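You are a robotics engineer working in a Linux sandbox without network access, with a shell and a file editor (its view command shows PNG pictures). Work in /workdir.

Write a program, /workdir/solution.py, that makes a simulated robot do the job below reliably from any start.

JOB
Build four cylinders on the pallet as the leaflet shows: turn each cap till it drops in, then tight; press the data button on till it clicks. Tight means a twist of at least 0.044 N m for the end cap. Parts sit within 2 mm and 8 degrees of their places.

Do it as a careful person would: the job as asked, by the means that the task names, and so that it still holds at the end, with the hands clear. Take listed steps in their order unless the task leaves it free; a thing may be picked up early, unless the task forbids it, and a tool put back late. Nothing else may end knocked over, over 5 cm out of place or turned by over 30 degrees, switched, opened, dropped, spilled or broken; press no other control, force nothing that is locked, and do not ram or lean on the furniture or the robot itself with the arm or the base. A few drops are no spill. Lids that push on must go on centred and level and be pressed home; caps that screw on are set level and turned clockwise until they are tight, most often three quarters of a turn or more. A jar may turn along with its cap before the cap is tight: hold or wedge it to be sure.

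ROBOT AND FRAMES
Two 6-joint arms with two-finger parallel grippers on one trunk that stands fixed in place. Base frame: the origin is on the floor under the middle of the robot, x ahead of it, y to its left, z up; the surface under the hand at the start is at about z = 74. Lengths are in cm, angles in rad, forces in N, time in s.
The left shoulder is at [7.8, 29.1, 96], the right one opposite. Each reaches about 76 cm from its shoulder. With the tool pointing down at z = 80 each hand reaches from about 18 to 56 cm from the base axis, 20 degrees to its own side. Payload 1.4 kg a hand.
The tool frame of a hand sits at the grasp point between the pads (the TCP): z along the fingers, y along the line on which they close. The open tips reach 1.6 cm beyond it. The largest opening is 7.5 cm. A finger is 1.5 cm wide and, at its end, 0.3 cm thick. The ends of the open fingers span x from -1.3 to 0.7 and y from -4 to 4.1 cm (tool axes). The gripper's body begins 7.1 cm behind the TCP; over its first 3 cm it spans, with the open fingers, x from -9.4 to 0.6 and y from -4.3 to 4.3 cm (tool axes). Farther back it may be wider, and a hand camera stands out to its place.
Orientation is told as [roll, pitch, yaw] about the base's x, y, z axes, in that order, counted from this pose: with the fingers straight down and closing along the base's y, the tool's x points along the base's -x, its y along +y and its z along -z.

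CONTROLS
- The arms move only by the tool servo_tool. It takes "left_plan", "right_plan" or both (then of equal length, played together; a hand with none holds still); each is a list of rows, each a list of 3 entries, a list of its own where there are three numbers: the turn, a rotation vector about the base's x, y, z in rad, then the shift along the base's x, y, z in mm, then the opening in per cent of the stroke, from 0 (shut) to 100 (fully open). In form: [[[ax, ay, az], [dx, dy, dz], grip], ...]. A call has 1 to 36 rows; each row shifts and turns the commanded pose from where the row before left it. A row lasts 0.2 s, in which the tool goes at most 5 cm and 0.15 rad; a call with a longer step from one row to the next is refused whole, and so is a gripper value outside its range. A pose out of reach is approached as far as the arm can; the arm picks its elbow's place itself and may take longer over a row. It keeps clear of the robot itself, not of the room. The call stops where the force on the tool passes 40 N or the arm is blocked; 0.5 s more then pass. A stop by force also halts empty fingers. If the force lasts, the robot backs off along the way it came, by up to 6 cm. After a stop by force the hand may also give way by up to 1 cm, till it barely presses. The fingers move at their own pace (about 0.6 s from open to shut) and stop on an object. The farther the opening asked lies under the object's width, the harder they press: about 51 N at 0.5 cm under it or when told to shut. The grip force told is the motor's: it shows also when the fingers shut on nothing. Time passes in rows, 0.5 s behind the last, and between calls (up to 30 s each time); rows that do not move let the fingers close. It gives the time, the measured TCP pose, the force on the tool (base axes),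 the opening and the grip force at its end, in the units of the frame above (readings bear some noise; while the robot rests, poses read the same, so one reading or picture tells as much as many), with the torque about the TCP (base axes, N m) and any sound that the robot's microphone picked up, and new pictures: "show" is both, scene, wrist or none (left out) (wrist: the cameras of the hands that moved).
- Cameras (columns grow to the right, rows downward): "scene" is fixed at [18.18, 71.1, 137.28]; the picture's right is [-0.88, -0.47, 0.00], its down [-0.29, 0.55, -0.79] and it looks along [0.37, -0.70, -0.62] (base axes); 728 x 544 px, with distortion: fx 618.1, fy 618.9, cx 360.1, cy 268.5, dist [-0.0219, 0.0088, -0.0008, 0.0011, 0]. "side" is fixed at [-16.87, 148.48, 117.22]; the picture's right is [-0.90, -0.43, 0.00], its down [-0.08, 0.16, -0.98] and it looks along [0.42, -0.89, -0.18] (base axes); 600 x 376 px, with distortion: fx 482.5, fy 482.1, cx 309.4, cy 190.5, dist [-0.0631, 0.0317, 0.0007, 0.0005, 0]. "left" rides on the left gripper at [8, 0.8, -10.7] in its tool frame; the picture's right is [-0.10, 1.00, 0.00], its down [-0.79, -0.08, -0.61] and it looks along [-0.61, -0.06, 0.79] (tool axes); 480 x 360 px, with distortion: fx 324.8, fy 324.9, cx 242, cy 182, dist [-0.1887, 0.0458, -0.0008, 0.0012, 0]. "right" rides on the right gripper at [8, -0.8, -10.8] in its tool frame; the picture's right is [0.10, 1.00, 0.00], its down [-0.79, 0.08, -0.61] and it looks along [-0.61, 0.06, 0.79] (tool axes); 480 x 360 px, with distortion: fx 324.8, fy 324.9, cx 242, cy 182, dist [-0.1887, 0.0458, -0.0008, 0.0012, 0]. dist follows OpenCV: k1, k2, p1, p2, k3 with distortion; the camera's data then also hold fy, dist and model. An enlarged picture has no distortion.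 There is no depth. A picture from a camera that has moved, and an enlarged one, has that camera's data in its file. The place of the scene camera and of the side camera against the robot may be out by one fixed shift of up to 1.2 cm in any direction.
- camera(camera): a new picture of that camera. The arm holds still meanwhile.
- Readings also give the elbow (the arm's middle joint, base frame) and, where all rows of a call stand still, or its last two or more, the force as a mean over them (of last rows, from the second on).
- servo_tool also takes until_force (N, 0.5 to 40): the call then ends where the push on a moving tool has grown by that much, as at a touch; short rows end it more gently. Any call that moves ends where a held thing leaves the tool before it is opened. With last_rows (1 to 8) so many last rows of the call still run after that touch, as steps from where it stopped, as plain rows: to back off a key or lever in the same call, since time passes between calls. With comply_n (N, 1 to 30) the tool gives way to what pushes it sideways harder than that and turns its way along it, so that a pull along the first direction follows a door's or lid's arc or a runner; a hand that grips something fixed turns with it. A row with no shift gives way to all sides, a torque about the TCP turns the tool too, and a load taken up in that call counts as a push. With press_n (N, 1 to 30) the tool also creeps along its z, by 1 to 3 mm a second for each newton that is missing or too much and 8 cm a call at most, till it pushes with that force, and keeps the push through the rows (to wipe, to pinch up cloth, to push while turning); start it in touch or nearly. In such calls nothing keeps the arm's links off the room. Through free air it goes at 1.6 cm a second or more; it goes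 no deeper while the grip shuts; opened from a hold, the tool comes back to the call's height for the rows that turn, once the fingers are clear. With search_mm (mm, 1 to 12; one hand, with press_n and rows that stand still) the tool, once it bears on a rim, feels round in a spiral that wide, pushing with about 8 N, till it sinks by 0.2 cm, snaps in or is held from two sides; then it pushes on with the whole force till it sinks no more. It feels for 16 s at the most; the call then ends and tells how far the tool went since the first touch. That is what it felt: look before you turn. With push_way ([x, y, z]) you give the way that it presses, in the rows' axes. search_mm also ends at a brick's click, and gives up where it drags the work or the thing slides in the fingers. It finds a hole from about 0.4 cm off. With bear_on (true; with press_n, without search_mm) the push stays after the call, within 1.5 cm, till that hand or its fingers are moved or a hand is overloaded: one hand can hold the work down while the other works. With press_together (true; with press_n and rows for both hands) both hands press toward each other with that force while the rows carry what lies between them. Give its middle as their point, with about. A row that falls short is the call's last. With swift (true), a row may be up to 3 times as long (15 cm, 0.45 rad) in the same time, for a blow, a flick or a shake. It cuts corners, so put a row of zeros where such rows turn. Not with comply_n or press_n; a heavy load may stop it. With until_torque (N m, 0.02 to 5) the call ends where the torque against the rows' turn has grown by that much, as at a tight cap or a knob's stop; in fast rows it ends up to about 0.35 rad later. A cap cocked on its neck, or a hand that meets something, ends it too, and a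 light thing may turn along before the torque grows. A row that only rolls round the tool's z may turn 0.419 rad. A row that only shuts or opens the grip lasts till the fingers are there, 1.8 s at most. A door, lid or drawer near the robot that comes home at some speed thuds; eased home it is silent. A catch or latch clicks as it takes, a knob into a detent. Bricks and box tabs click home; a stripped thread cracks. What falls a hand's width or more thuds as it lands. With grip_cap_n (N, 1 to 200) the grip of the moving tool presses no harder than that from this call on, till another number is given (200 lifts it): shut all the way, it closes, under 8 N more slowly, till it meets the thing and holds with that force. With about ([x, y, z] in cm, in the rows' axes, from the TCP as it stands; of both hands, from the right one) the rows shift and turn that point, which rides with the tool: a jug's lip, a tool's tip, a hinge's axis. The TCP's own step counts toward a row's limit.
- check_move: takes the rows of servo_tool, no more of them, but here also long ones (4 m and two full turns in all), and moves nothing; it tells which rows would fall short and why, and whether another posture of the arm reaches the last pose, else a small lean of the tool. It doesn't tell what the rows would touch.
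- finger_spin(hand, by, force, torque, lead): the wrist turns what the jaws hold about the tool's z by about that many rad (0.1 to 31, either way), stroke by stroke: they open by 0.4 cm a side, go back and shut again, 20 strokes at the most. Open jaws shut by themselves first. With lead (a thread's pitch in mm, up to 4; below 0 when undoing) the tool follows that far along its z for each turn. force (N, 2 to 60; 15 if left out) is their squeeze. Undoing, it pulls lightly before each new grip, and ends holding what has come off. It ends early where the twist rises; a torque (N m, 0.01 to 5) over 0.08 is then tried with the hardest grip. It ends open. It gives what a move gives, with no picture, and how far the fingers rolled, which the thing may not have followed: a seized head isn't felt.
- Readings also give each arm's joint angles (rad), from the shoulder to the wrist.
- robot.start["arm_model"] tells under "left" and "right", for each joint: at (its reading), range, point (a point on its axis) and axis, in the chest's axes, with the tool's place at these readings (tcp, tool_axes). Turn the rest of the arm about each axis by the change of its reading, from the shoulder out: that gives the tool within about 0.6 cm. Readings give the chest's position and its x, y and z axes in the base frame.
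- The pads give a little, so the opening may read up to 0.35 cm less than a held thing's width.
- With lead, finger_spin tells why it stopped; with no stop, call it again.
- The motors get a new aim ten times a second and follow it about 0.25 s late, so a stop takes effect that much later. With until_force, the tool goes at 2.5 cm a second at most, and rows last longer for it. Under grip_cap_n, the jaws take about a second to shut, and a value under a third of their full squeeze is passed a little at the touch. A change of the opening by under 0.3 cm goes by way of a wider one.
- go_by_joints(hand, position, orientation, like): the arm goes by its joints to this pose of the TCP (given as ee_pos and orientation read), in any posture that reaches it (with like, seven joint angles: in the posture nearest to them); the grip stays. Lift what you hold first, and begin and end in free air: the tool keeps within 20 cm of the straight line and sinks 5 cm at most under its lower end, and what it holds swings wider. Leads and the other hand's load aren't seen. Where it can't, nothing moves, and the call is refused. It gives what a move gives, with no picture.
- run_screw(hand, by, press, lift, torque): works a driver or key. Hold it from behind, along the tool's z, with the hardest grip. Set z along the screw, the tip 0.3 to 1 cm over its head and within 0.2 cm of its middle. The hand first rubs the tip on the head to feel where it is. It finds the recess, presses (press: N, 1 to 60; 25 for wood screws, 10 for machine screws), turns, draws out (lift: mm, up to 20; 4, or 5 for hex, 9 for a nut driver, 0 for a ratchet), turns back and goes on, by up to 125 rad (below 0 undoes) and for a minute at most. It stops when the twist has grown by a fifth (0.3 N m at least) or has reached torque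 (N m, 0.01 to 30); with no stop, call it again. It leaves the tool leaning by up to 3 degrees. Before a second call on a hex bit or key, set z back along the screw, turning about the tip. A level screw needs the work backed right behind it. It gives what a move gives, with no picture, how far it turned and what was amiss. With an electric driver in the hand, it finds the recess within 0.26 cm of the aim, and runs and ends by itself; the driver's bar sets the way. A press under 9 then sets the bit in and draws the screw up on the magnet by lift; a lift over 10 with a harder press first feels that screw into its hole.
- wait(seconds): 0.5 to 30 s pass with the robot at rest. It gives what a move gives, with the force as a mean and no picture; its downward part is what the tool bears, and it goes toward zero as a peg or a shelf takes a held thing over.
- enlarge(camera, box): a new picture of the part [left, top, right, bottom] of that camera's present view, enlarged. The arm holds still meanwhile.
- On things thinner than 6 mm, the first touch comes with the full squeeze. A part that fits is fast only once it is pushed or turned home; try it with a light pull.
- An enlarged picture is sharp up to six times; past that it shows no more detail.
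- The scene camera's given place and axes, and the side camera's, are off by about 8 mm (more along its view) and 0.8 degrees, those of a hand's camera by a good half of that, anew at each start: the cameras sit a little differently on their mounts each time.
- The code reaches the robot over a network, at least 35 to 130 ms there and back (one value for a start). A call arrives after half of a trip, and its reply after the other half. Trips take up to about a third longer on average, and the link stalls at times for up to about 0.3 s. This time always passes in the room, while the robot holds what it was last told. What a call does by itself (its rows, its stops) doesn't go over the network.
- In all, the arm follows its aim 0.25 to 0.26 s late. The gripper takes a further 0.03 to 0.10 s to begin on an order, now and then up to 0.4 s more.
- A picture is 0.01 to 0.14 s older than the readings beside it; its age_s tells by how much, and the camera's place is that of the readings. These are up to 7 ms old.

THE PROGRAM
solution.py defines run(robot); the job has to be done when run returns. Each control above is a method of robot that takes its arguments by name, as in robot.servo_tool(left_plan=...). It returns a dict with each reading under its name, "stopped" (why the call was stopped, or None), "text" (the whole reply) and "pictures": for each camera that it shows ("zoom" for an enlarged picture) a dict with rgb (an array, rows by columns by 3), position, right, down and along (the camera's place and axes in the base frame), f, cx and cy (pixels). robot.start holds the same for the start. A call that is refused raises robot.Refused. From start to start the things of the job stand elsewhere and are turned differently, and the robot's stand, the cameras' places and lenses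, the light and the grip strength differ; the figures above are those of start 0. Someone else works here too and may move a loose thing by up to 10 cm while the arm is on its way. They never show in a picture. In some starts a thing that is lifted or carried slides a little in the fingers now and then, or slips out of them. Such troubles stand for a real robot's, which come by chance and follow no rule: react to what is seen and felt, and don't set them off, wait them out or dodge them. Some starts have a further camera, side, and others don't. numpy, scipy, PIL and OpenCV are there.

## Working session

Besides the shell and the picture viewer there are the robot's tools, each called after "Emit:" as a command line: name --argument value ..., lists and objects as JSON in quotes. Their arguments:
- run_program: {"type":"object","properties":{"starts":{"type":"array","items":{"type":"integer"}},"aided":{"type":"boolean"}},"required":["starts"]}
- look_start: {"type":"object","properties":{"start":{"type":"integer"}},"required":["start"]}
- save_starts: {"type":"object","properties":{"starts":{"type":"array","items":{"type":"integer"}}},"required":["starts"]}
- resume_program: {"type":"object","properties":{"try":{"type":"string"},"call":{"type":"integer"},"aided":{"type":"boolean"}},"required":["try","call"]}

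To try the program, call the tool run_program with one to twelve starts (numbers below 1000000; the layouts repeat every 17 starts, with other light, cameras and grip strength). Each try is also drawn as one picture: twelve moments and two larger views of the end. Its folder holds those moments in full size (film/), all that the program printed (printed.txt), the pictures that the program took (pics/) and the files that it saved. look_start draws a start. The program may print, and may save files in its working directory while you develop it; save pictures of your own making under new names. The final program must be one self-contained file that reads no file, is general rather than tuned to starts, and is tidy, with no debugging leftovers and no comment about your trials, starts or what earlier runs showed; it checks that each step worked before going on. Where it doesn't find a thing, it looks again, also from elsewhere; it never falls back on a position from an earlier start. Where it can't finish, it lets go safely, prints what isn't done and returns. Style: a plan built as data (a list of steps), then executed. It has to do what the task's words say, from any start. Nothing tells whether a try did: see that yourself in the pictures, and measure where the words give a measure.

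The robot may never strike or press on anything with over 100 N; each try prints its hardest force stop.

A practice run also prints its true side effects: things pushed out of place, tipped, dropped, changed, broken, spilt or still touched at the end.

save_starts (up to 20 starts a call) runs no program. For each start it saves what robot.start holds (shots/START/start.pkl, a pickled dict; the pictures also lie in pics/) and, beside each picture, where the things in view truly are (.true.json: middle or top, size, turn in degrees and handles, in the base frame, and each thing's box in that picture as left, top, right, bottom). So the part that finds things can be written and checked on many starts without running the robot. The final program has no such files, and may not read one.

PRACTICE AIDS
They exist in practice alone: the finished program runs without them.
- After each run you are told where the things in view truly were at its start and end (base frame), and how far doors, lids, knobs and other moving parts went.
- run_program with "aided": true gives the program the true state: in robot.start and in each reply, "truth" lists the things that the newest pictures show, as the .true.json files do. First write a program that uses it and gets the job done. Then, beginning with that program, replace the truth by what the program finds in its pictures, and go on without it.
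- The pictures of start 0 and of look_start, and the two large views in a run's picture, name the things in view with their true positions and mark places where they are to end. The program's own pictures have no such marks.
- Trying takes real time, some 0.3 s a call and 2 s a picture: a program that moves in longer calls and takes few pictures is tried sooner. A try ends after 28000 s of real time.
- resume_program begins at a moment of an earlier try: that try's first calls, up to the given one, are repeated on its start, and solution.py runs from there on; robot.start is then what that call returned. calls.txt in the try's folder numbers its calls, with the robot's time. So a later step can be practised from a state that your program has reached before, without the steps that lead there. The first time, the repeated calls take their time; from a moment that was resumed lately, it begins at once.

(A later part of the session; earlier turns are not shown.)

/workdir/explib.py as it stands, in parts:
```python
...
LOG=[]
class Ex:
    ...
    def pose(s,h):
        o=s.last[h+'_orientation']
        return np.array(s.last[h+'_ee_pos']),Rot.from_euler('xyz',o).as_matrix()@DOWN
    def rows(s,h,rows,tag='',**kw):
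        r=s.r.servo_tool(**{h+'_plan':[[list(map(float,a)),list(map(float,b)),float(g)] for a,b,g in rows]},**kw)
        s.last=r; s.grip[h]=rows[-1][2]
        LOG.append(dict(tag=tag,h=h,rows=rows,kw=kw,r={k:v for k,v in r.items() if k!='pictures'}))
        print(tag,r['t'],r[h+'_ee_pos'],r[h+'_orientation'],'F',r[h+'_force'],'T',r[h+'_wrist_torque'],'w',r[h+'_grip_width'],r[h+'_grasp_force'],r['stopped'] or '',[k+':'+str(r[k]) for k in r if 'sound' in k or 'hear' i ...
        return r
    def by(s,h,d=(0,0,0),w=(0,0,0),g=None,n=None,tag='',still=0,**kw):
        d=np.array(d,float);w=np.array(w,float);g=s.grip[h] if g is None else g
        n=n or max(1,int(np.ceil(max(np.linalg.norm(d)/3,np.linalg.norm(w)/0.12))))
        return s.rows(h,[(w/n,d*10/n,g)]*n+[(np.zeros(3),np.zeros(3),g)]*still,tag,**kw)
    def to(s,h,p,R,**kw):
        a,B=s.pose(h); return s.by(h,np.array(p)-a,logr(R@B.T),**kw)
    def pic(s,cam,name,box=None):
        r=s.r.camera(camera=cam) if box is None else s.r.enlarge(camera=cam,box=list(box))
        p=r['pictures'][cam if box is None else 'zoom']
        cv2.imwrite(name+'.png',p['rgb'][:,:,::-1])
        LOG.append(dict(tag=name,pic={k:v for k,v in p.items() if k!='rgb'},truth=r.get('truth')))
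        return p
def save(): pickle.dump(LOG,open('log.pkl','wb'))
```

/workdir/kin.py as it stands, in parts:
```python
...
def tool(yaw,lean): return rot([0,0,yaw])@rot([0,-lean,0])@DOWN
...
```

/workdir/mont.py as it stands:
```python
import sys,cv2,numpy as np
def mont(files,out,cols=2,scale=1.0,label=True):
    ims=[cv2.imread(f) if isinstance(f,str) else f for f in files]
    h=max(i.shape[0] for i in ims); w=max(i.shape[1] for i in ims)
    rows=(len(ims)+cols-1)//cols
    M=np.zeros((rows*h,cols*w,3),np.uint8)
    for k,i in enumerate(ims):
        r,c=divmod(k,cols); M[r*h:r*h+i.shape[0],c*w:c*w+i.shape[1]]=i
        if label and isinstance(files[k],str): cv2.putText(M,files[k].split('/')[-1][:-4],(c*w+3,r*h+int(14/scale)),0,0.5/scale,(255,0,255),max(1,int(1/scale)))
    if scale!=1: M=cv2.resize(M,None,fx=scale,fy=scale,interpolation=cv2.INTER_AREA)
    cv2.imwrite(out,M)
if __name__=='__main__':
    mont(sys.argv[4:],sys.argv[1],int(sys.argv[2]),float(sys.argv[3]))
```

```bash
cd /workdir; ls runs; cat runs/*_start9/printed.txt | cut -c1-200
```

```text
002_start0
003_start9
zero 0.8 [30.06, 14.44, 101.58] [-0.007, 0.002, -0.002] F [0.1, 1.6, 0.0] T [-0.01, 0.02, 0.02] w 7.5 0.1  []
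t: 0.8
left_ee_pos: [30.06, 14.44, 101.58]
left_orientation: [-0.007, 0.002, -0.002]
left_force: [0.1, 1.6, 0.0]
left_mean force: [0.0, 0.02, -0.09]
left_wrist_torque: [-0.01, 0.02, 0.02]
left_grip_width: 7.5
left_grasp_force: 0.1
left_joint angles: [0.497, 0.208, 0.0, 1.454, 1.478, 1.564, 0.496]
left_elbow: [12.51, 26.49, 121.81]
right_ee_pos: [30.7, -12.25, 97.52]
right_orientation: [-0.005, 0.018, 0.003]
right_force: [0.5, 0.9, -0.2]
right_mean force: [-0.26, -0.08, 0.15]
right_wrist_torque: [0.01, -0.02, 0.02]
right_grip_width: 7.5
right_grasp_force: 0.0
right_joint angles: [0.545, 0.279, 0.0, 1.527, 1.353, 1.566, 0.543]
right_elbow: [13.9, -25.2, 121.4]
left joints allow a turn about the tool's z of: [2.618, -1.571]
chest position: [0.01, -0.02, 96.01]
chest axes: [[1.0, 0.0, 0.0], [0.0, 1.0, 0.0], [0.0, 0.0, 1.0]]
zero 1.6 [30.06, 14.44, 101.58] [-0.007, 0.002, -0.002] F [0.0, 0.1, -0.2] T [0.01, -0.01, -0.03] w 7.5 0.0  []
above 3.5 [33.49, 3.01, 89.06] [0.0, 0.004, -0.548] F [-5.6, 7.8, -1.7] T [0.0, -0.01, -0.05] w 7.5 0.0  []
zero 4.3 [33.51, 3.03, 89.09] [-0.002, 0.004, -0.548] F [-1.9, 1.8, -0.9] T [-0.05, 0.0, 0.0] w 7.5 0.1  []
zero 5.1 [33.52, 3.02, 89.09] [-0.002, 0.004, -0.548] F [-2.3, 2.6, -0.5] T [0.0, 0.02, 0.02] w 7.5 0.1  []
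shut 7.1 [33.68, 2.93, 89.11] [-0.002, 0.0, -0.553] F [-1.5, 0.6, -0.5] T [0.03, 0.03, 0.01] w 0.0 42.9  []
open 9.3 [33.64, 2.99, 88.94] [-0.002, 0.0, -0.555] F [0.8, -0.6, -0.1] T [0.0, 0.03, 0.0] w 7.5 0.1  []
step01 10.1 [33.72, 2.97, 88.95] [-0.002, -0.002, -0.555] F [-2.4, 2.2, -0.6] T [-0.02, 0.01, 0.0] w 7.5 0.0  []
step01 11.0 [33.88, 2.82, 89.1] [-0.004, -0.005, -0.553] F [-2.5, 0.7, 0.1] T [0.0, 0.01, 0.01] w 7.5 0.0  []
step01 11.8 [33.89, 2.81, 89.11] [-0.004, -0.005, -0.553] F [-2.1, 0.8, 0.7] T [0.0, -0.01, 0.03] w 7.5 0.1  []
step01 12.7 [34.06, 2.75, 89.08] [-0.004, -0.007, -0.553] F [-1.1, 0.9, -0.8] T [-0.03, -0.02, 0.0] w 7.5 0.0  []
step01 13.5 [34.09, 2.75, 88.96] [-0.004, -0.004, -0.553] F [-2.2, 1.0, -0.4] T [-0.03, 0.02, 0.03] w 7.5 0.0  []
step01 14.4 [34.15, 2.83, 88.97] [-0.004, -0.004, -0.553] F [-1.6, 1.8, -0.4] T [-0.03, -0.03, -0.02] w 7.5 0.1  []
step01 15.2 [34.35, 2.71, 89.05] [-0.003, -0.007, -0.553] F [-2.5, 2.3, -0.5] T [0.0, -0.04, 0.01] w 7.5 0.1  []
step01 16.1 [34.36, 2.69, 89.05] [-0.003, -0.007, -0.553] F [-1.6, 1.1, -0.4] T [0.01, -0.02, 0.01] w 7.5 0.1  []
step0-1 17.0 [34.38, 2.69, 89.04] [-0.003, -0.009, -0.553] F [-1.6, -0.2, 0.5] T [-0.01, -0.01, -0.03] w 7.5 0.0  []
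step0-1 17.8 [34.34, 2.6, 89.09] [-0.004, -0.01, -0.555] F [4.4, -3.8, 1.0] T [0.06, 0.04, 0.02] w 7.5 0.1  []
step0-1 18.7 [34.34, 2.68, 89.07] [-0.004, -0.009, -0.555] F [0.7, -0.9, 0.7] T [-0.02, -0.04, 0.01] w 7.5 0.1  []
step0-1 19.6 [34.17, 2.71, 88.96] [-0.002, -0.003, -0.557] F [3.2, -2.4, 0.5] T [0.02, 0.01, 0.01] w 7.5 0.1  []
step0-1 20.4 [34.07, 2.78, 88.88] [-0.002, 0.002, -0.557] F [0.2, -1.6, -0.4] T [-0.01, -0.04, -0.03] w 7.5 0.2  []
step0-1 21.3 [33.96, 2.86, 88.8] [-0.001, 0.005, -0.557] F [1.1, -1.5, -0.1] T [-0.01, 0.05, 0.01] w 7.5 0.0  []
step0-1 22.2 [33.84, 2.87, 88.69] [0.0, 0.009, -0.558] F [-1.9, 2.6, -0.4] T [-0.02, 0.02, -0.03] w 7.5 0.0  []
step0-1 23.0 [33.8, 2.9, 88.72] [0.0, 0.007, -0.556] F [4.5, -4.3, 0.3] T [0.0, 0.03, -0.01] w 7.5 0.1  []
step11 23.9 [33.69, 3.03, 88.68] [0.0, 0.01, -0.557] F [-2.8, 1.7, -1.0] T [-0.04, -0.02, -0.01] w 7.5 0.0  []
step11 24.8 [33.72, 3.03, 88.68] [0.0, 0.009, -0.557] F [1.4, -1.3, -0.7] T [0.0, 0.01, -0.01] w 7.5 0.0  []
step11 25.6 [33.73, 3.11, 88.69] [0.0, 0.009, -0.555] F [2.4, -3.1, 1.1] T [-0.01, 0.04, 0.0] w 7.5 0.0  []
step11 26.5 [33.72, 3.2, 88.66] [0.0, 0.009, -0.555] F [2.3, -1.3, -0.5] T [0.0, 0.02, 0.05] w 7.5 0.1  []
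step11 27.3 [33.59, 3.35, 88.7] [0.0, 0.009, -0.555] F [2.5, -2.7, 0.2] T [0.02, 0.02, 0.03] w 7.5 0.0  []
step11 28.2 [33.62, 3.46, 88.73] [0.0, 0.009, -0.555] F [2.5, -2.5, 0.4] T [0.08, 0.02, 0.01] w 7.5 0.0  []
step11 29.0 [33.62, 3.48, 88.72] [0.0, 0.009, -0.555] F [1.3, -1.6, -0.3] T [-0.01, 0.02, 0.03] w 7.5 0.0  []
step11 29.9 [33.57, 3.51, 88.75] [0.0, 0.007, -0.555] F [2.8, -1.5, 0.4] T [0.05, 0.01, 0.01] w 7.5 0.0  []
step1-1 30.8 [33.55, 3.54, 88.72] [0.0, 0.009, -0.555] F [0.7, -0.2, 0.4] T [-0.03, 0.02, 0.03] w 7.5 0.0  []
step1-1 31.6 [33.55, 3.52, 88.72] [0.0, 0.009, -0.555] F [-0.8, 1.1, -1.0] T [0.02, 0.02, -0.03] w 7.5 0.1  []
step1-1 32.5 [33.53, 3.46, 88.72] [0.0, 0.009, -0.557] F [-1.0, 0.5, -1.0] T [-0.01, 0.04, 0.0] w 7.5 0.2  []
step1-1 33.3 [33.62, 3.34, 88.84] [-0.002, 0.004, -0.557] F [-0.8, 0.5, 0.1] T [0.01, -0.02, -0.05] w 7.5 0.1  []
step1-1 34.2 [33.67, 3.27, 88.92] [-0.002, 0.0, -0.557] F [-1.2, 1.4, -0.6] T [0.03, -0.03, 0.03] w 7.5 0.1  []
step1-1 35.0 [33.75, 3.1, 88.98] [-0.003, -0.004, -0.557] F [-1.8, 0.9, -0.1] T [-0.04, 0.01, 0.0] w 7.5 0.0  []
step1-1 35.9 [33.8, 3.0, 89.04] [-0.004, -0.007, -0.557] F [0.2, 0.5, 1.8] T [0.02, 0.04, -0.03] w 7.5 0.1  []
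step1-1 36.8 [33.79, 2.9, 88.98] [-0.004, -0.005, -0.557] F [-1.4, 2.3, -0.4] T [0.01, 0.0, -0.02] w 7.5 0.2  []
step21 37.6 [33.85, 2.84, 89.11] [-0.003, -0.007, -0.557] F [-2.2, 1.3, 0.8] T [-0.01, -0.01, 0.0] w 7.5 0.0  []
step21 38.5 [33.9, 2.78, 89.23] [-0.003, -0.011, -0.557] F [4.3, -3.4, 1.8] T [-0.01, 0.03, -0.06] w 7.5 0.0  []
step21 39.3 [33.85, 2.87, 89.23] [-0.004, -0.005, -0.557] F [-1.3, 2.5, -0.5] T [-0.01, 0.0, -0.06] w 7.5 0.0  []
step21 40.3 [33.81, 2.83, 89.21] [-0.004, -0.005, -0.557] F [-4.5, 5.3, -1.7] T [0.02, 0.07, 0.0] w 7.5 0.1  []
step21 41.2 [33.81, 2.92, 89.32] [-0.004, -0.003, -0.555] F [4.9, -3.1, -0.5] T [-0.07, -0.03, -0.01] w 7.5 0.0  []
step21 42.1 [33.78, 2.84, 89.42] [-0.004, -0.003, -0.557] F [2.9, -1.7, 0.8] T [0.04, 0.01, -0.02] w 7.5 0.1  []
step21 42.9 [33.76, 2.87, 89.5] [-0.002, -0.002, -0.557] F [-0.4, 1.3, -0.6] T [0.0, -0.01, -0.03] w 7.5 0.1  []
step21 43.8 [33.73, 2.87, 89.64] [-0.002, 0.0, -0.557] F [-2.0, 2.9, -1.7] T [-0.02, -0.01, -0.05] w 7.5 0.1  []
step2-1 44.6 [33.77, 2.85, 89.64] [-0.002, -0.002, -0.557] F [0.3, 0.2, 0.1] T [0.02, 0.01, 0.0] w 7.5 0.0  []
step2-1 45.5 [33.77, 2.84, 89.63] [-0.002, -0.002, -0.557] F [1.0, -0.3, 1.3] T [-0.01, -0.02, -0.03] w 7.5 0.0  []
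step2-1 46.3 [33.77, 2.84, 89.62] [-0.002, -0.002, -0.557] F [0.7, -0.9, -0.2] T [-0.02, 0.03, -0.03] w 7.5 0.0  []
step2-1 47.2 [33.67, 2.96, 89.37] [-0.002, 0.002, -0.557] F [2.9, -2.4, 1.2] T [0.04, 0.03, -0.02] w 7.5 0.1  []
step2-1 48.0 [33.68, 2.93, 89.34] [-0.002, 0.002, -0.557] F [0.9, 0.3, 0.4] T [0.0, 0.05, -0.04] w 7.5 0.1  []
step2-1 48.9 [33.74, 2.86, 89.32] [-0.002, -0.002, -0.557] F [0.8, -0.2, 0.2] T [0.01, 0.04, -0.04] w 7.5 0.0  []
step2-1 49.8 [33.73, 2.85, 89.2] [-0.002, -0.002, -0.557] F [0.9, -1.1, 1.0] T [0.03, 0.05, -0.02] w 7.5 0.1  []
step2-1 50.7 [33.73, 2.87, 89.2] [-0.002, -0.002, -0.557] F [0.5, -1.2, -0.5] T [0.07, 0.05, -0.02] w 7.5 0.2  []
```

```bash
cd /workdir; R=runs/003_start9; python3 mont.py view/a.png 2 1 $R/az.png $R/az2.png $R/bz2.png $R/bz.png; python3 -c "
import cv2;print(cv2.imread('$R/az.png').shape)"
```

```text
(358, 480, 3)
```

View /workdir/view/a.png

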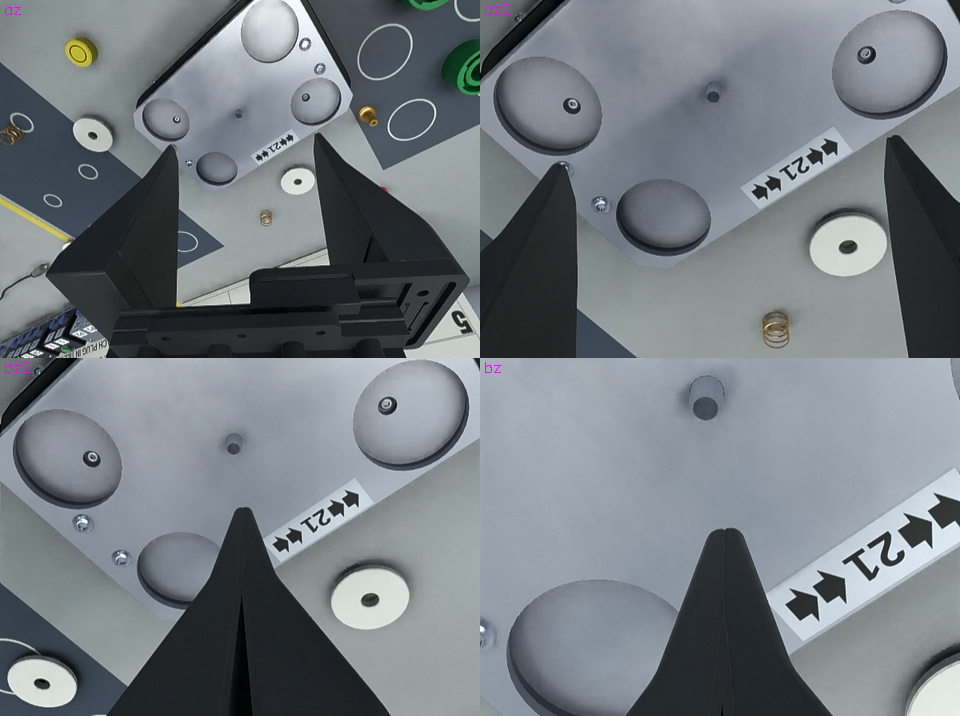

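```bash
cd /workdir; cat > e2.py <<'EOF'
def proj(p,X):
    d=np.array(X)-p['position']; z=d@p['along']
    return np.array([p['cx']+p['f']*(d@p['right'])/z,p['cy']+p['f']*(d@p['down'])/z])
def run(robot):
    e=Ex(robot); h='left'
    T=robot.start['truth']; T=T['things'] if isinstance(T,dict) else T
    LOG.append(dict(tag='truth',T=T))
    for h in ('left','right'):
        p,R=e.pose(h)
        e.to(h,[22,30 if h=='left' else -30,100],tool(0,0.2))
    S=robot.start['pictures']['scene']
    for i,t in enumerate(T):
        if i>6 and i<13: continue
        u=proj(S,t['centre']); w=85 if 'pallet' in t['name'] else 60
        e.pic('scene',f"t{i}",[u[0]-w,u[1]-w*.75,u[0]+w,u[1]+w*.75])
    e.pic('scene','sc')
    c=np.array(T[0]['centre'])
    h='left' if c[1]>0 else 'right'; b=np.array([6,30 if h=='left' else -30])
    az=np.arctan2(*(c[:2]-b)[::-1]); u=np.array([np.cos(az),np.sin(az),0])
    k=0
    for dy,lean,z,back in [(0,0,88,-3),(0.8,0,88,-3),(-0.8,0,88,-3),(0,0.3,86,0),(0,0.5,86,2),(0,0,84,-1)]:
        yaw=az+dy; v=np.array([np.cos(yaw),np.sin(yaw),0])
        e.to(h,np.r_[c[:2],z]-back*v,tool(yaw,lean))
        P=e.pic(h,f'w{k}'); m=proj(P,np.r_[c[:2],78.2])
        e.pic(h,f'wz{k}',[m[0]-140,max(0,m[1]-105),m[0]+140,max(0,m[1]-105)+210]); k+=1
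    save()
EOF
sed -i 's/^        print(tag,r/        if VERB: print(tag,r/; s/^LOG=\[\]/LOG=[];VERB=False/' explib.py
cat kin.py explib.py e2.py > solution.py
```

```text
(no output)
```

Emit:
run_program --starts '[1,8,9,15]' --aided true

```text
start 1: the program ran to its end; ended at 19 s after 31 calls; force stops 0; side effects: none; picture: runs/004_start1/film.png
truly, at the start (base frame, cm): workpiece pallet middle [38.8, 2.5, 76.4], turned 180.0 degrees; wide-bore barrel middle [59.3, 31.4, 75.2], turned 114.0 degrees; large piston middle [27.4, 3.2, 75.1], turned -11.0 degrees; coil spring middle [41.3, -16.9, 74.8], turned -116.0 degrees; narrow-bore barrel middle [49.9, -1.1, 75.2], turned -154.0 degrees; small piston middle [31.2, 21.0, 75.1], turned -62.0 degrees; coil spring middle [24.6, 10.5, 74.8], turned -156.0 degrees; wide-bore barrel middle [39.2, 24.8, 75.2], turned 6.0 degrees; large piston middle [35.5, 16.1, 75.1], turned -171.0 degrees; coil spring middle [52.3, -24.5, 74.8], turned -53.0 degrees; narrow-bore barrel middle [31.3, 35.1, 75.2], turned 41.0 degrees; small piston middle [48.7, 14.5, 75.1], turned -66.0 degrees; coil spring middle [24.4, -4.3, 74.8], turned -3.0 degrees; end cap middle [41.7, -29.7, 74.4], turned 56.0 degrees; end cap middle [25.6, -10.3, 74.4], turned 16.0 degrees; end cap middle [27.9, -26.3, 74.4], turned 64.0 degrees
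truly, at the end (base frame, cm): workpiece pallet middle [38.8, 2.5, 76.4], turned 180.0 degrees; wide-bore barrel middle [59.3, 31.4, 75.2], turned 114.0 degrees; large piston middle [27.4, 3.2, 75.1], turned -11.0 degrees; coil spring middle [41.3, -16.9, 74.8], turned -116.0 degrees; narrow-bore barrel middle [49.9, -1.1, 75.2], turned -154.0 degrees; small piston middle [31.2, 21.0, 75.1], turned -62.0 degrees; coil spring middle [24.6, 10.5, 74.8], turned -156.0 degrees; wide-bore barrel middle [39.2, 24.8, 75.2], turned 6.0 degrees; large piston middle [35.5, 16.1, 75.1], turned -171.0 degrees; coil spring middle [52.3, -24.5, 74.8], turned -53.0 degrees; narrow-bore barrel middle [31.3, 35.1, 75.2], turned 41.0 degrees; small piston middle [48.7, 14.5, 75.1], turned -66.0 degrees; coil spring middle [24.4, -4.3, 74.8], turned -3.0 degrees; end cap middle [41.7, -29.7, 74.4], turned 56.0 degrees; end cap middle [25.6, -10.3, 74.4], turned 16.0 degrees; end cap middle [27.9, -26.3, 74.4], turned 64.0 degrees

start 8: the program ran to its end; ended at 19 s after 31 calls; force stops 0; side effects: none; picture: runs/004_start8/film.png
truly, at the start (base frame, cm): workpiece pallet middle [38.8, -2.5, 76.4], turned 180.0 degrees; wide-bore barrel middle [52.1, 2.4, 75.2], turned 167.0 degrees; large piston middle [22.3, 15.6, 75.1], turned 166.0 degrees; coil spring middle [40.7, -24.0, 74.8], turned -121.0 degrees; narrow-bore barrel middle [50.2, 13.0, 75.2], turned -164.0 degrees; small piston middle [32.8, 23.5, 75.1], turned 50.0 degrees; coil spring middle [21.9, -21.1, 74.8], turned 165.0 degrees; wide-bore barrel middle [36.8, -17.6, 75.2], turned 87.0 degrees; large piston middle [22.5, 2.4, 75.1], turned 87.0 degrees; coil spring middle [36.7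, -22.9, 74.8], turned 78.0 degrees; narrow-bore barrel middle [51.5, -7.6, 75.2], turned -66.0 degrees; small piston middle [35.2, 16.3, 75.1], turned 149.0 degrees; coil spring middle [53.3, -13.0, 74.8], turned -95.0 degrees; end cap middle [24.3, -14.3, 74.4], turned 105.0 degrees; end cap middle [47.7, -17.9, 74.4], turned 67.0 degrees; end cap middle [34.4, 11.0, 74.4], turned 110.0 degrees
truly, at the end (base frame, cm): workpiece pallet middle [38.8, -2.5, 76.4], turned 180.0 degrees; wide-bore barrel middle [52.1, 2.4, 75.2], turned 167.0 degrees; large piston middle [22.3, 15.6, 75.1], turned 166.0 degrees; coil spring middle [40.7, -24.0, 74.8], turned -121.0 degrees; narrow-bore barrel middle [50.2, 13.0, 75.2], turned -164.0 degrees; small piston middle [32.8, 23.5, 75.1], turned 50.0 degrees; coil spring middle [21.9, -21.1, 74.8], turned 165.0 degrees; wide-bore barrel middle [36.8, -17.6, 75.2], turned 87.0 degrees; large piston middle [22.5, 2.4, 75.1], turned 87.0 degrees; coil spring middle [36.7, -22.9, 74.8], turned 78.0 degrees; narrow-bore barrel middle [51.5, -7.6, 75.2], turned -66.0 degrees; small piston middle [35.2, 16.3, 75.1], turned 149.0 degrees; coil spring middle [53.3, -13.0, 74.8], turned -95.0 degrees; end cap middle [24.3, -14.3, 74.4], turned 105.0 degrees; end cap middle [47.7, -17.9, 74.4], turned 67.0 degrees; end cap middle [34.4, 11.0, 74.4], turned 110.0 degrees

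start 9: the program ran to its end; ended at 19 s after 31 calls; force stops 0; side effects: none; picture: runs/004_start9/film.png
truly, at the start (base frame, cm): workpiece pallet middle [34.6, 1.5, 76.4], turned 2.0 degrees; wide-bore barrel middle [37.9, 26.3, 75.2], turned 56.0 degrees; large piston middle [28.4, 19.0, 75.1], turned 149.0 degrees; coil spring middle [23.4, -20.6, 74.8], turned -116.0 degrees; narrow-bore barrel middle [35.4, 18.0, 75.2], turned 169.0 degrees; small piston middle [43.8, 10.6, 75.1], turned 83.0 degrees; coil spring middle [49.7, -5.7, 74.8], turned -9.0 degrees; wide-bore barrel middle [55.1, 24.2, 75.2], turned 78.0 degrees; large piston middle [54.8, 7.8, 75.1], turned -77.0 degrees; coil spring middle [40.3, -27.1, 74.8], turned -78.0 degrees; narrow-bore barrel middle [44.4, 19.5, 75.2], turned 81.0 degrees; small piston middle [23.5, 17.3, 75.1], turned 146.0 degrees; coil spring middle [48.0, -25.3, 74.8], turned 140.0 degrees; end cap middle [38.9, -32.9, 74.4], turned 28.0 degrees; end cap middle [28.7, -13.6, 74.4], turned 57.0 degrees; end cap middle [40.9, -17.8, 74.4], turned -72.0 degrees
truly, at the end (base frame, cm): workpiece pallet middle [26.8, 5.3, 76.4], turned 2.0 degrees; wide-bore barrel middle [37.9, 26.3, 75.2], turned 56.0 degrees; large piston middle [28.4, 19.0, 75.1], turned 149.0 degrees; coil spring middle [23.4, -20.6, 74.8], turned -116.0 degrees; narrow-bore barrel middle [35.4, 18.0, 75.2], turned 169.0 degrees; small piston middle [43.8, 10.6, 75.1], turned 83.0 degrees; coil spring middle [49.7, -5.7, 74.8], turned -9.0 degrees; wide-bore barrel middle [55.1, 24.2, 75.2], turned 78.0 degrees; large piston middle [54.8, 7.8, 75.1], turned -77.0 degrees; coil spring middle [40.3, -27.1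, 74.8], turned -78.0 degrees; narrow-bore barrel middle [44.4, 19.5, 75.2], turned 81.0 degrees; small piston middle [23.5, 17.3, 75.1], turned 146.0 degrees; coil spring middle [48.0, -25.3, 74.8], turned 140.0 degrees; end cap middle [38.9, -32.9, 74.4], turned 28.0 degrees; end cap middle [28.7, -13.6, 74.4], turned 57.0 degrees; end cap middle [40.9, -17.8, 74.4], turned -72.0 degrees

start 15: the program ran to its end; ended at 19 s after 31 calls; force stops 0; side effects: none; picture: runs/004_start15/film.png
truly, at the start (base frame, cm): workpiece pallet middle [40.3, 4.1, 76.4], turned -88.0 degrees; wide-bore barrel middle [48.8, 17.6, 75.2], turned 95.0 degrees; large piston middle [38.8, 16.5, 75.1], turned 76.0 degrees; coil spring middle [25.3, -7.9, 74.8], turned 11.0 degrees; narrow-bore barrel middle [33.8, 25.8, 75.2], turned 60.0 degrees; small piston middle [21.3, 21.1, 75.1], turned -11.0 degrees; coil spring middle [21.7, -8.7, 74.8], turned -3.0 degrees; wide-bore barrel middle [26.0, 11.9, 75.2], turned 117.0 degrees; large piston middle [41.0, 33.9, 75.1], turned 158.0 degrees; coil spring middle [46.4, -17.9, 74.8], turned 170.0 degrees; narrow-bore barrel middle [30.5, 34.3, 75.2], turned -83.0 degrees; small piston middle [18.3, 29.7, 75.1], turned -129.0 degrees; coil spring middle [31.3, -8.1, 74.8], turned 72.0 degrees; end cap middle [28.8, -14.7, 74.4], turned 64.0 degrees; end cap middle [22.4, 3.0, 74.4], turned 17.0 degrees; end cap middle [51.1, -7.6, 74.4], turned 89.0 degrees
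truly, at the end (base frame, cm): workpiece pallet middle [40.3, 4.1, 76.4], turned -88.0 degrees; wide-bore barrel middle [48.8, 17.6, 75.2], turned 95.0 degrees; coil spring middle [25.3, -7.9, 74.8], turned 11.0 degrees; narrow-bore barrel middle [33.8, 25.8, 75.2], turned 60.0 degrees; small piston middle [21.3, 21.1, 75.1], turned -11.0 degrees; coil spring middle [21.7, -8.7, 74.8], turned -3.0 degrees; wide-bore barrel middle [26.0, 11.9, 75.2], turned 117.0 degrees; large piston middle [41.0, 33.9, 75.1], turned 158.0 degrees; coil spring middle [46.4, -17.9, 74.8], turned 170.0 degrees; narrow-bore barrel middle [30.5, 34.3, 75.2], turned -83.0 degrees; small piston middle [18.3, 29.7, 75.1], turned -129.0 degrees; coil spring middle [31.3, -8.1, 74.8], turned 72.0 degrees; end cap middle [28.8, -14.7, 74.4], turned 64.0 degrees; end cap middle [22.4, 3.0, 74.4], turned 17.0 degrees; end cap middle [51.1, -7.6, 74.4], turned 89.0 degrees; end cap middle [42.7, -12.3, 74.4], turned -42.0 degrees
```

```bash
cd /workdir; python3 mont.py view/a.png 3 1 runs/004_start8/wz{0,1,2,3,4,5}.png runs/004_start15/wz{0,1,2,3,4,5}.png; python3 - <<'EOF'
import cv2,numpy as np
from mont import mont
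ims=[]
for s in (8,15,1):
    for i in (1,4,2,5,3,13,14):
        im=cv2.imread(f'runs/004_start{s}/t{i}.png'); ims.append(im[272-125:272+125,364-125:364+125])
mont(ims,'view/b.png',7,0.9)
EOF
```

```text
(no output)
```

View /workdir/view/a.png

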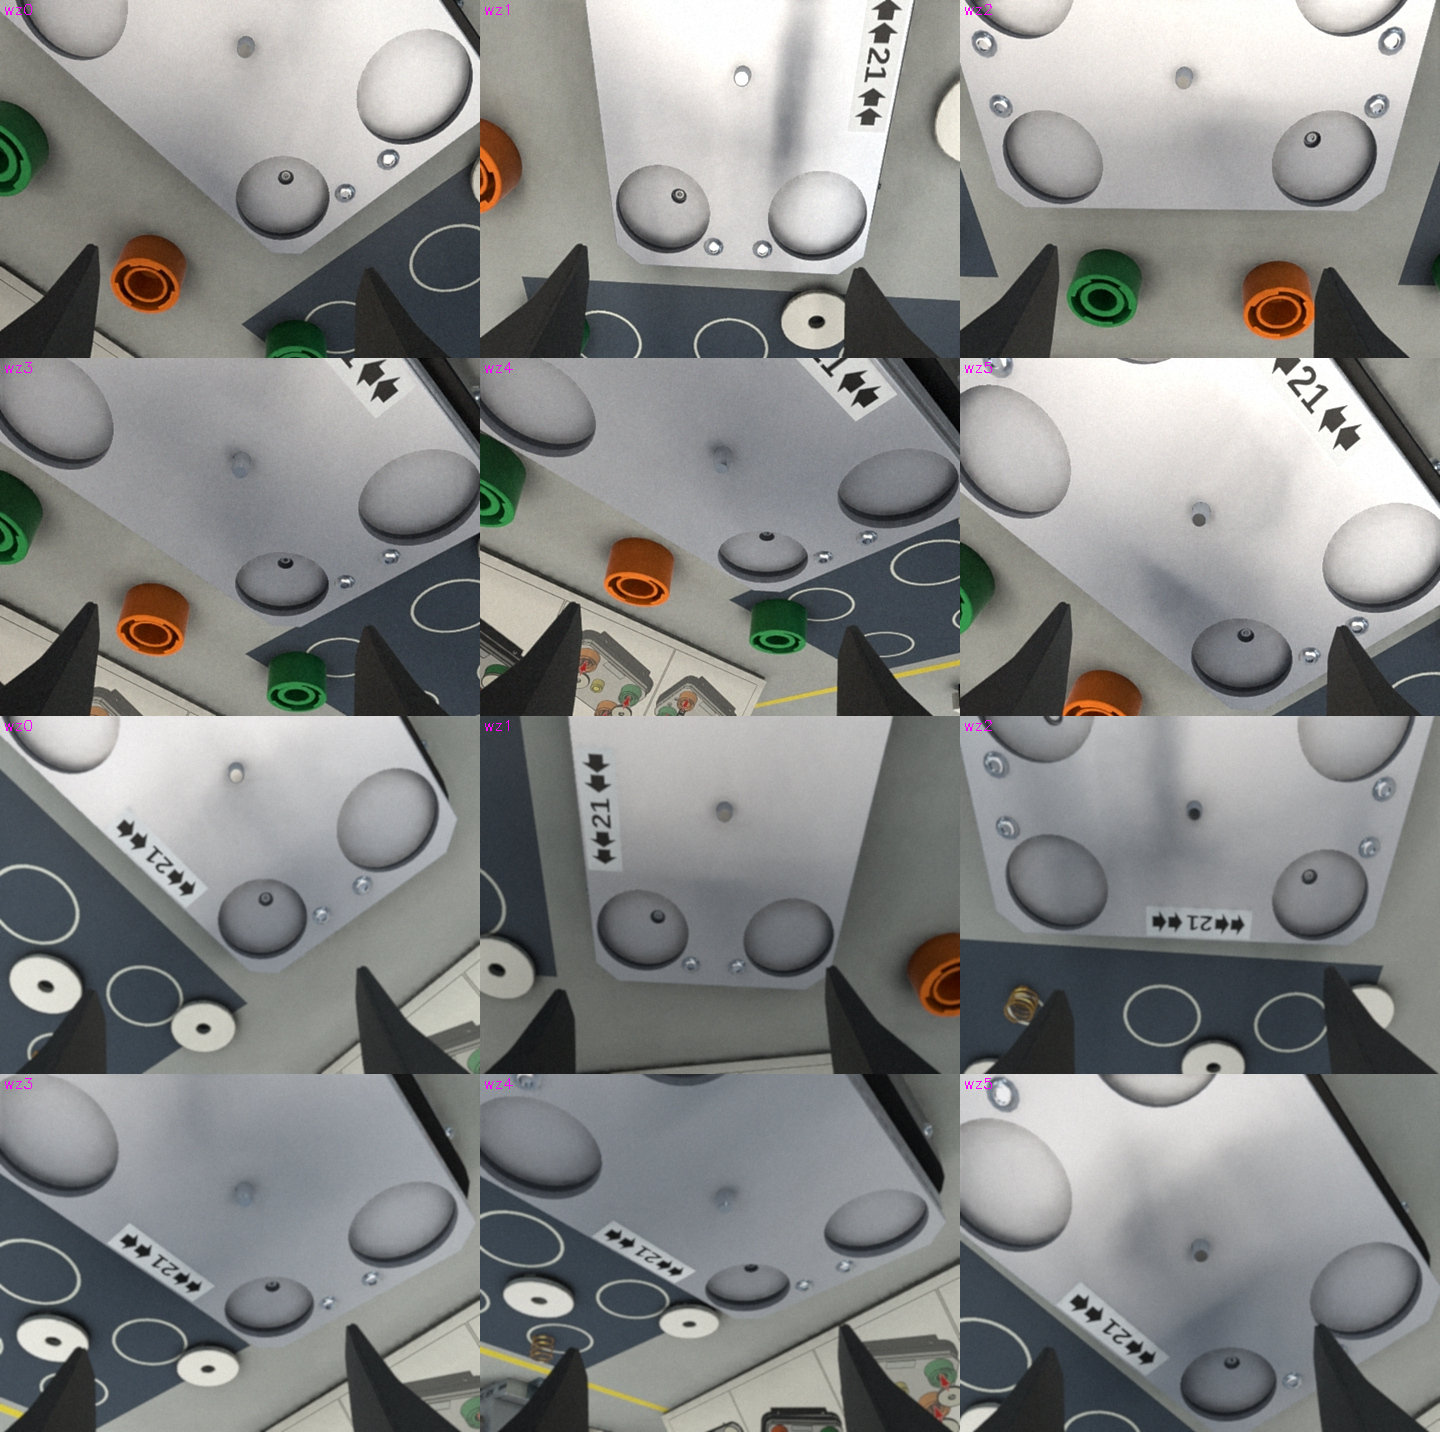

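View /workdir/view/b.png

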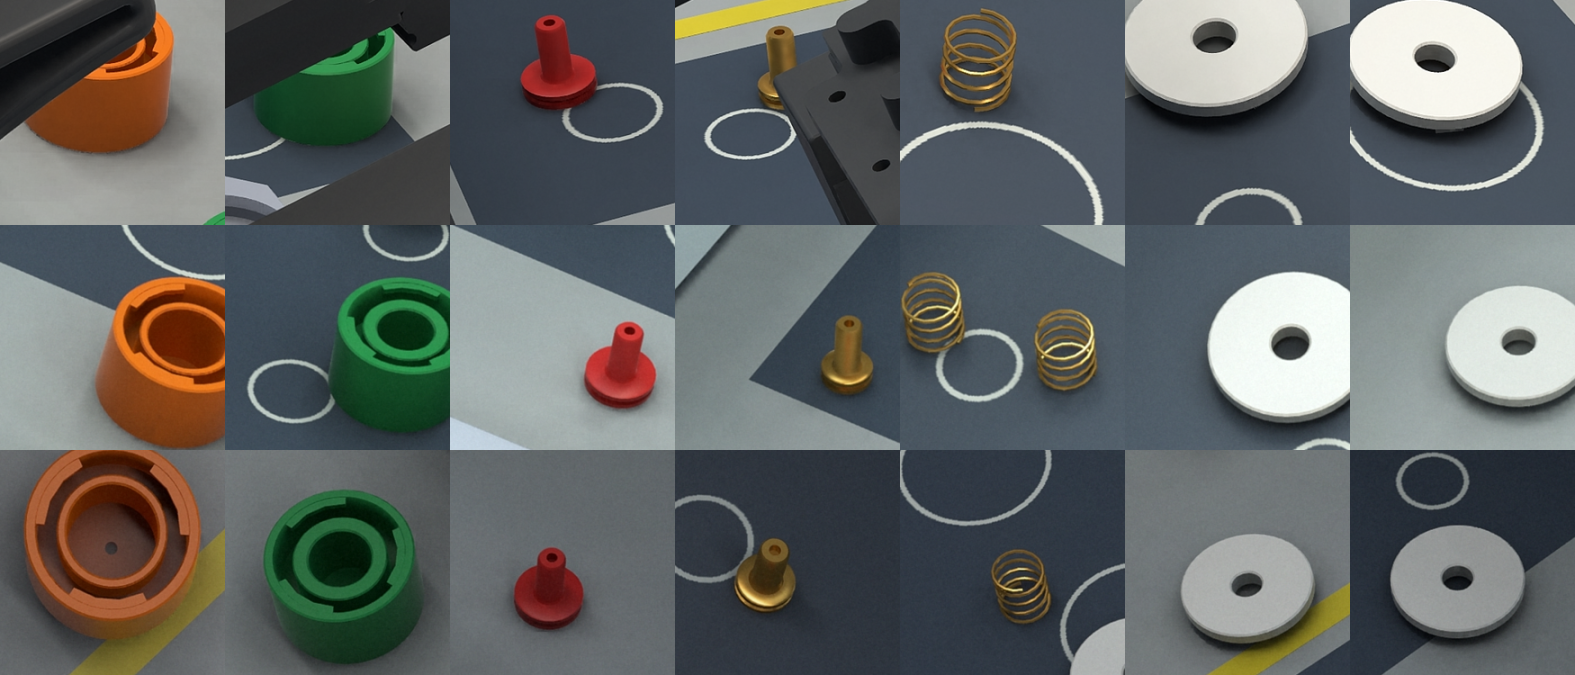

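```bash
cd /workdir; cat > vis0.py <<'EOF'
import numpy as np,cv2,pickle,json
from kin import rot,logr
class View:
    def __init__(s,p,rgb=None):
        s.img=np.asarray(p['rgb'] if rgb is None else rgb).astype(np.float32)
        s.C=np.array(p['position'],float); M=np.array([p['right'],p['down'],p['along']],float)
        u,_,v=np.linalg.svd(M); s.M=u@v
        s.f=np.array([p['f'],p.get('fy',p['f'])],float); s.c=np.array([p['cx'],p['cy']],float)
        s.dist=np.array(p.get('dist',np.zeros(5)),float)
    def project(s,X):
        d=(np.asarray(X,float)-s.C)@s.M.T; z=np.maximum(d[...,2],1e-3); x=d[...,0]/z;y=d[...,1]/z
        if s.dist.any():
            k1,k2,p1,p2,k3=s.dist; r2=x*x+y*y; k=1+r2*(k1+r2*(k2+r2*k3))
            x,y=x*k+2*p1*x*y+p2*(r2+2*x*x),y*k+p1*(r2+2*y*y)+2*p2*x*y
        return np.stack([x,y],-1)*s.f+s.c
    def ray(s,u):
        u=np.asarray(u,float); n=(u-s.c)/s.f
        if s.dist.any(): n=cv2.undistortPoints(n.reshape(-1,1,2),np.eye(3),s.dist).reshape(u.shape)
        return np.concatenate([n,np.ones(n.shape[:-1]+(1,))],-1)@s.M
    def plane(s,u,z):
        r=s.ray(u); return s.C+r*((z-s.C[2])/r[...,2:3])
    def sample(s,u):
        u=u.astype(np.float32); return cv2.remap(s.img,u[...,0],u[...,1],cv2.INTER_LINEAR)
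def load(run,name):
    L=pickle.load(open(run+'/log.pkl','rb'))
    p=[l for l in L if l['tag']==name and 'pic' in l][-1]['pic']
    return View(p,cv2.imread(f'{run}/{name}.png')[:,:,::-1])
def truth(run): return [l for l in pickle.load(open(run+'/log.pkl','rb')) if l['tag']=='truth'][0]['T']
def rect(v,c,ax,ay,w,h,res):
    a,b=np.meshgrid(np.arange(-w,w,res),np.arange(-h,h,res))
    return v.sample(v.project(np.array(c)+a[...,None]*np.array(ax)+b[...,None]*np.array(ay)))
def wr(f,im): cv2.imwrite(f,np.clip(im,0,255).astype(np.uint8)[:,:,::-1])
EOF
python3 - <<'EOF'
from vis0 import *
ims=[]
for run in ['runs/004_start1','runs/004_start15']:
    v=load(run,'t0');t=truth(run)[0];a=np.radians(t['yaw'])
    ex=np.array([np.cos(a),np.sin(a),0]);ey=np.array([-np.sin(a),np.cos(a),0])
    im=rect(v,np.r_[t['centre'][:2],78.1],ey,ex,10,7,0.02)
    for k in range(0,1000,50): im[:,k:k+1][::6]=(255,0,0)
    for k in range(0,700,50): im[k:k+1][:,::6]=(255,0,0)
    ims.append(im)
wr('view/a.png',np.vstack(ims))
EOF
```

```text
(no output)
```

View /workdir/view/a.png

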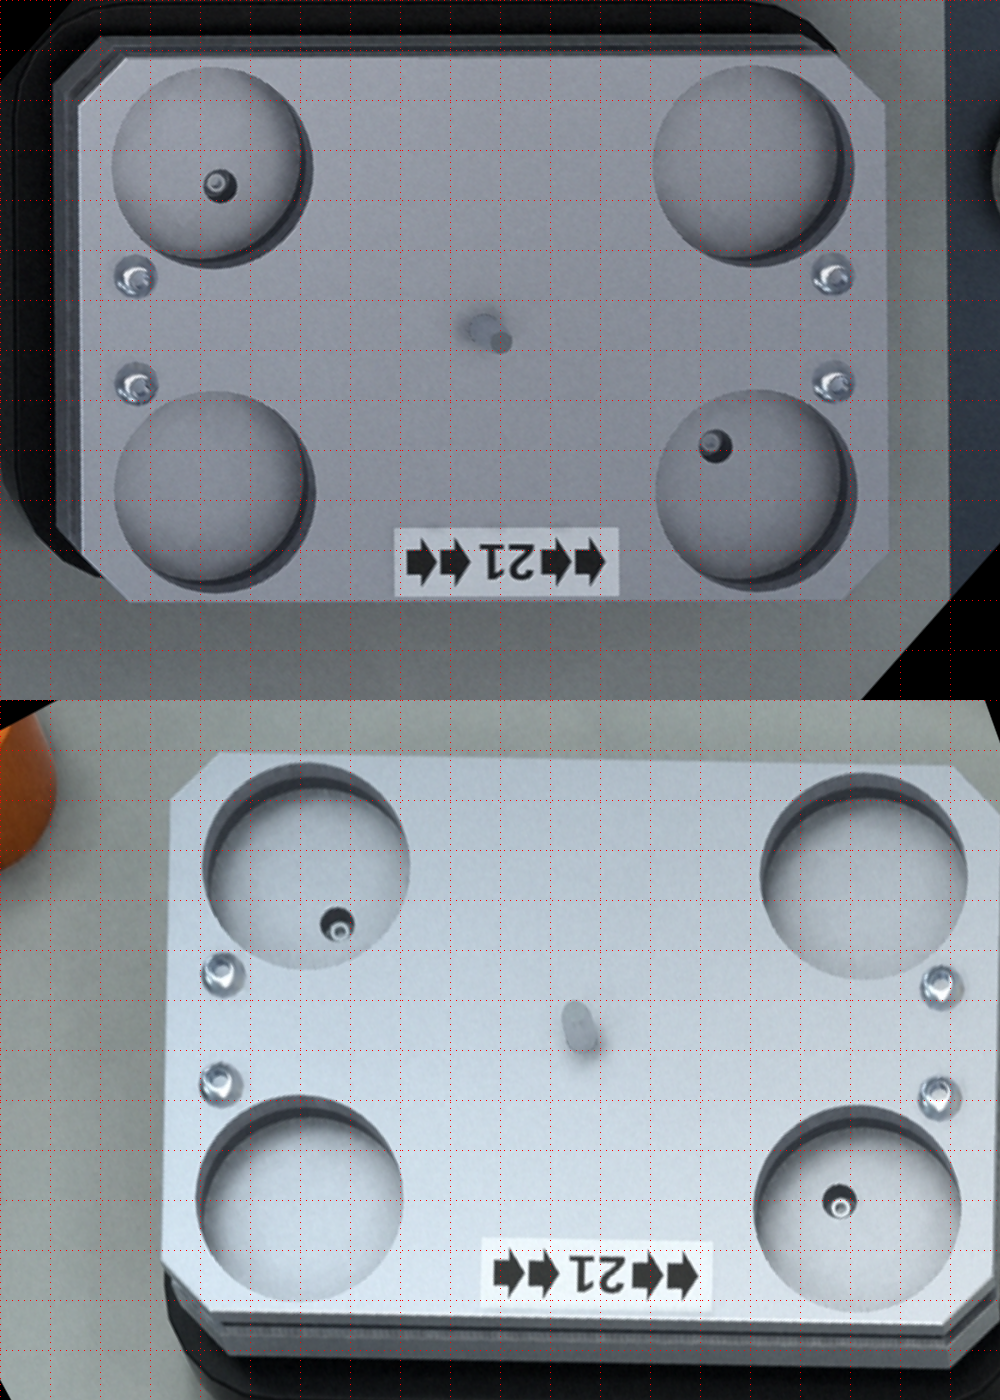

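```bash
cd /workdir; cat > e3.py <<'EOF'
def run(robot):
    e=Ex(robot); h='left'
    def w(t):
        r=robot.wait(seconds=t); e.last=r; LOG.append(dict(tag='wait',h=h,rows=[],r=r))
    e.to(h,[38,6,88],tool(-0.6,0.1),tag='above')
    for i in range(3): w(1)
    for i in range(4): e.by(h,tag='zero5',n=5)
    for i in range(3): w(1)
    e.by(h,g=40,tag='grip')
    for i in range(4): e.by(h,tag='zero1',n=1)
    for n in (2,6,15):
      for i in range(5):
        e.by(h,[0,0,1.5],tag='up',n=2)
        e.by(h,[0,0,-1.5],tag=f'down{n}',n=n)
    for i in range(4):
        e.by(h,[0,0,1.5],tag='up',n=2)
        e.by(h,[0,0,-1.5],tag=f'downUF',n=6,until_force=30)
    save()
EOF
cat kin.py explib.py e3.py > solution.py; cat > showlog.py <<'EOF'
import pickle,sys,numpy as np
L=pickle.load(open(sys.argv[1]+'/log.pkl','rb'))
skip=sys.argv[2].split(',') if len(sys.argv)>2 else []
for l in L:
    if 'r' in l and l['tag'] not in skip:
        r=l['r'];h=l['h']; q=np.array(r[h+'_joint angles'])[[0,1,3,4,5,6]]
        print(l['tag'],r['t'],*r[h+'_ee_pos'],'q',*(q*1000).round().astype(int),'F',*r[h+'_force'],r['stopped'] or '')
EOF
```

```text
(no output)
```

Emit:
run_program --starts '[8]'

```text
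start 8: the program ran to its end; ended at 79 s after 54 calls; force stops 0; side effects: none; picture: runs/005_start8/film.png
truly, at the start (base frame, cm): workpiece pallet middle [38.8, -2.5, 76.4], turned 180.0 degrees; wide-bore barrel middle [52.1, 2.4, 75.2], turned 167.0 degrees; large piston middle [22.3, 15.6, 75.1], turned 166.0 degrees; coil spring middle [40.7, -24.0, 74.8], turned -121.0 degrees; narrow-bore barrel middle [50.2, 13.0, 75.2], turned -164.0 degrees; small piston middle [32.8, 23.5, 75.1], turned 50.0 degrees; coil spring middle [21.9, -21.1, 74.8], turned 165.0 degrees; wide-bore barrel middle [36.8, -17.6, 75.2], turned 87.0 degrees; large piston middle [22.5, 2.4, 75.1], turned 87.0 degrees; coil spring middle [36.7, -22.9, 74.8], turned 78.0 degrees; narrow-bore barrel middle [51.5, -7.6, 75.2], turned -66.0 degrees; small piston middle [35.2, 16.3, 75.1], turned 149.0 degrees; coil spring middle [53.3, -13.0, 74.8], turned -95.0 degrees; end cap middle [24.3, -14.3, 74.4], turned 105.0 degrees; end cap middle [47.7, -17.9, 74.4], turned 67.0 degrees; end cap middle [34.4, 11.0, 74.4], turned 110.0 degrees
truly, at the end (base frame, cm): workpiece pallet middle [38.8, -2.5, 76.4], turned 180.0 degrees; wide-bore barrel middle [52.1, 2.4, 75.2], turned 167.0 degrees; large piston middle [22.3, 15.6, 75.1], turned 166.0 degrees; coil spring middle [40.7, -24.0, 74.8], turned -121.0 degrees; narrow-bore barrel middle [50.2, 13.0, 75.2], turned -164.0 degrees; small piston middle [32.8, 23.5, 75.1], turned 50.0 degrees; coil spring middle [21.9, -21.1, 74.8], turned 165.0 degrees; wide-bore barrel middle [36.8, -17.6, 75.2], turned 87.0 degrees; large piston middle [22.5, 2.4, 75.1], turned 87.0 degrees; coil spring middle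 [36.7, -22.9, 74.8], turned 78.0 degrees; narrow-bore barrel middle [51.5, -7.6, 75.2], turned -66.0 degrees; small piston middle [35.2, 16.3, 75.1], turned 149.0 degrees; coil spring middle [53.3, -13.0, 74.8], turned -95.0 degrees; end cap middle [24.3, -14.3, 74.4], turned 105.0 degrees; end cap middle [47.7, -17.9, 74.4], turned 67.0 degrees; end cap middle [34.4, 11.0, 74.4], turned 110.0 degrees
```

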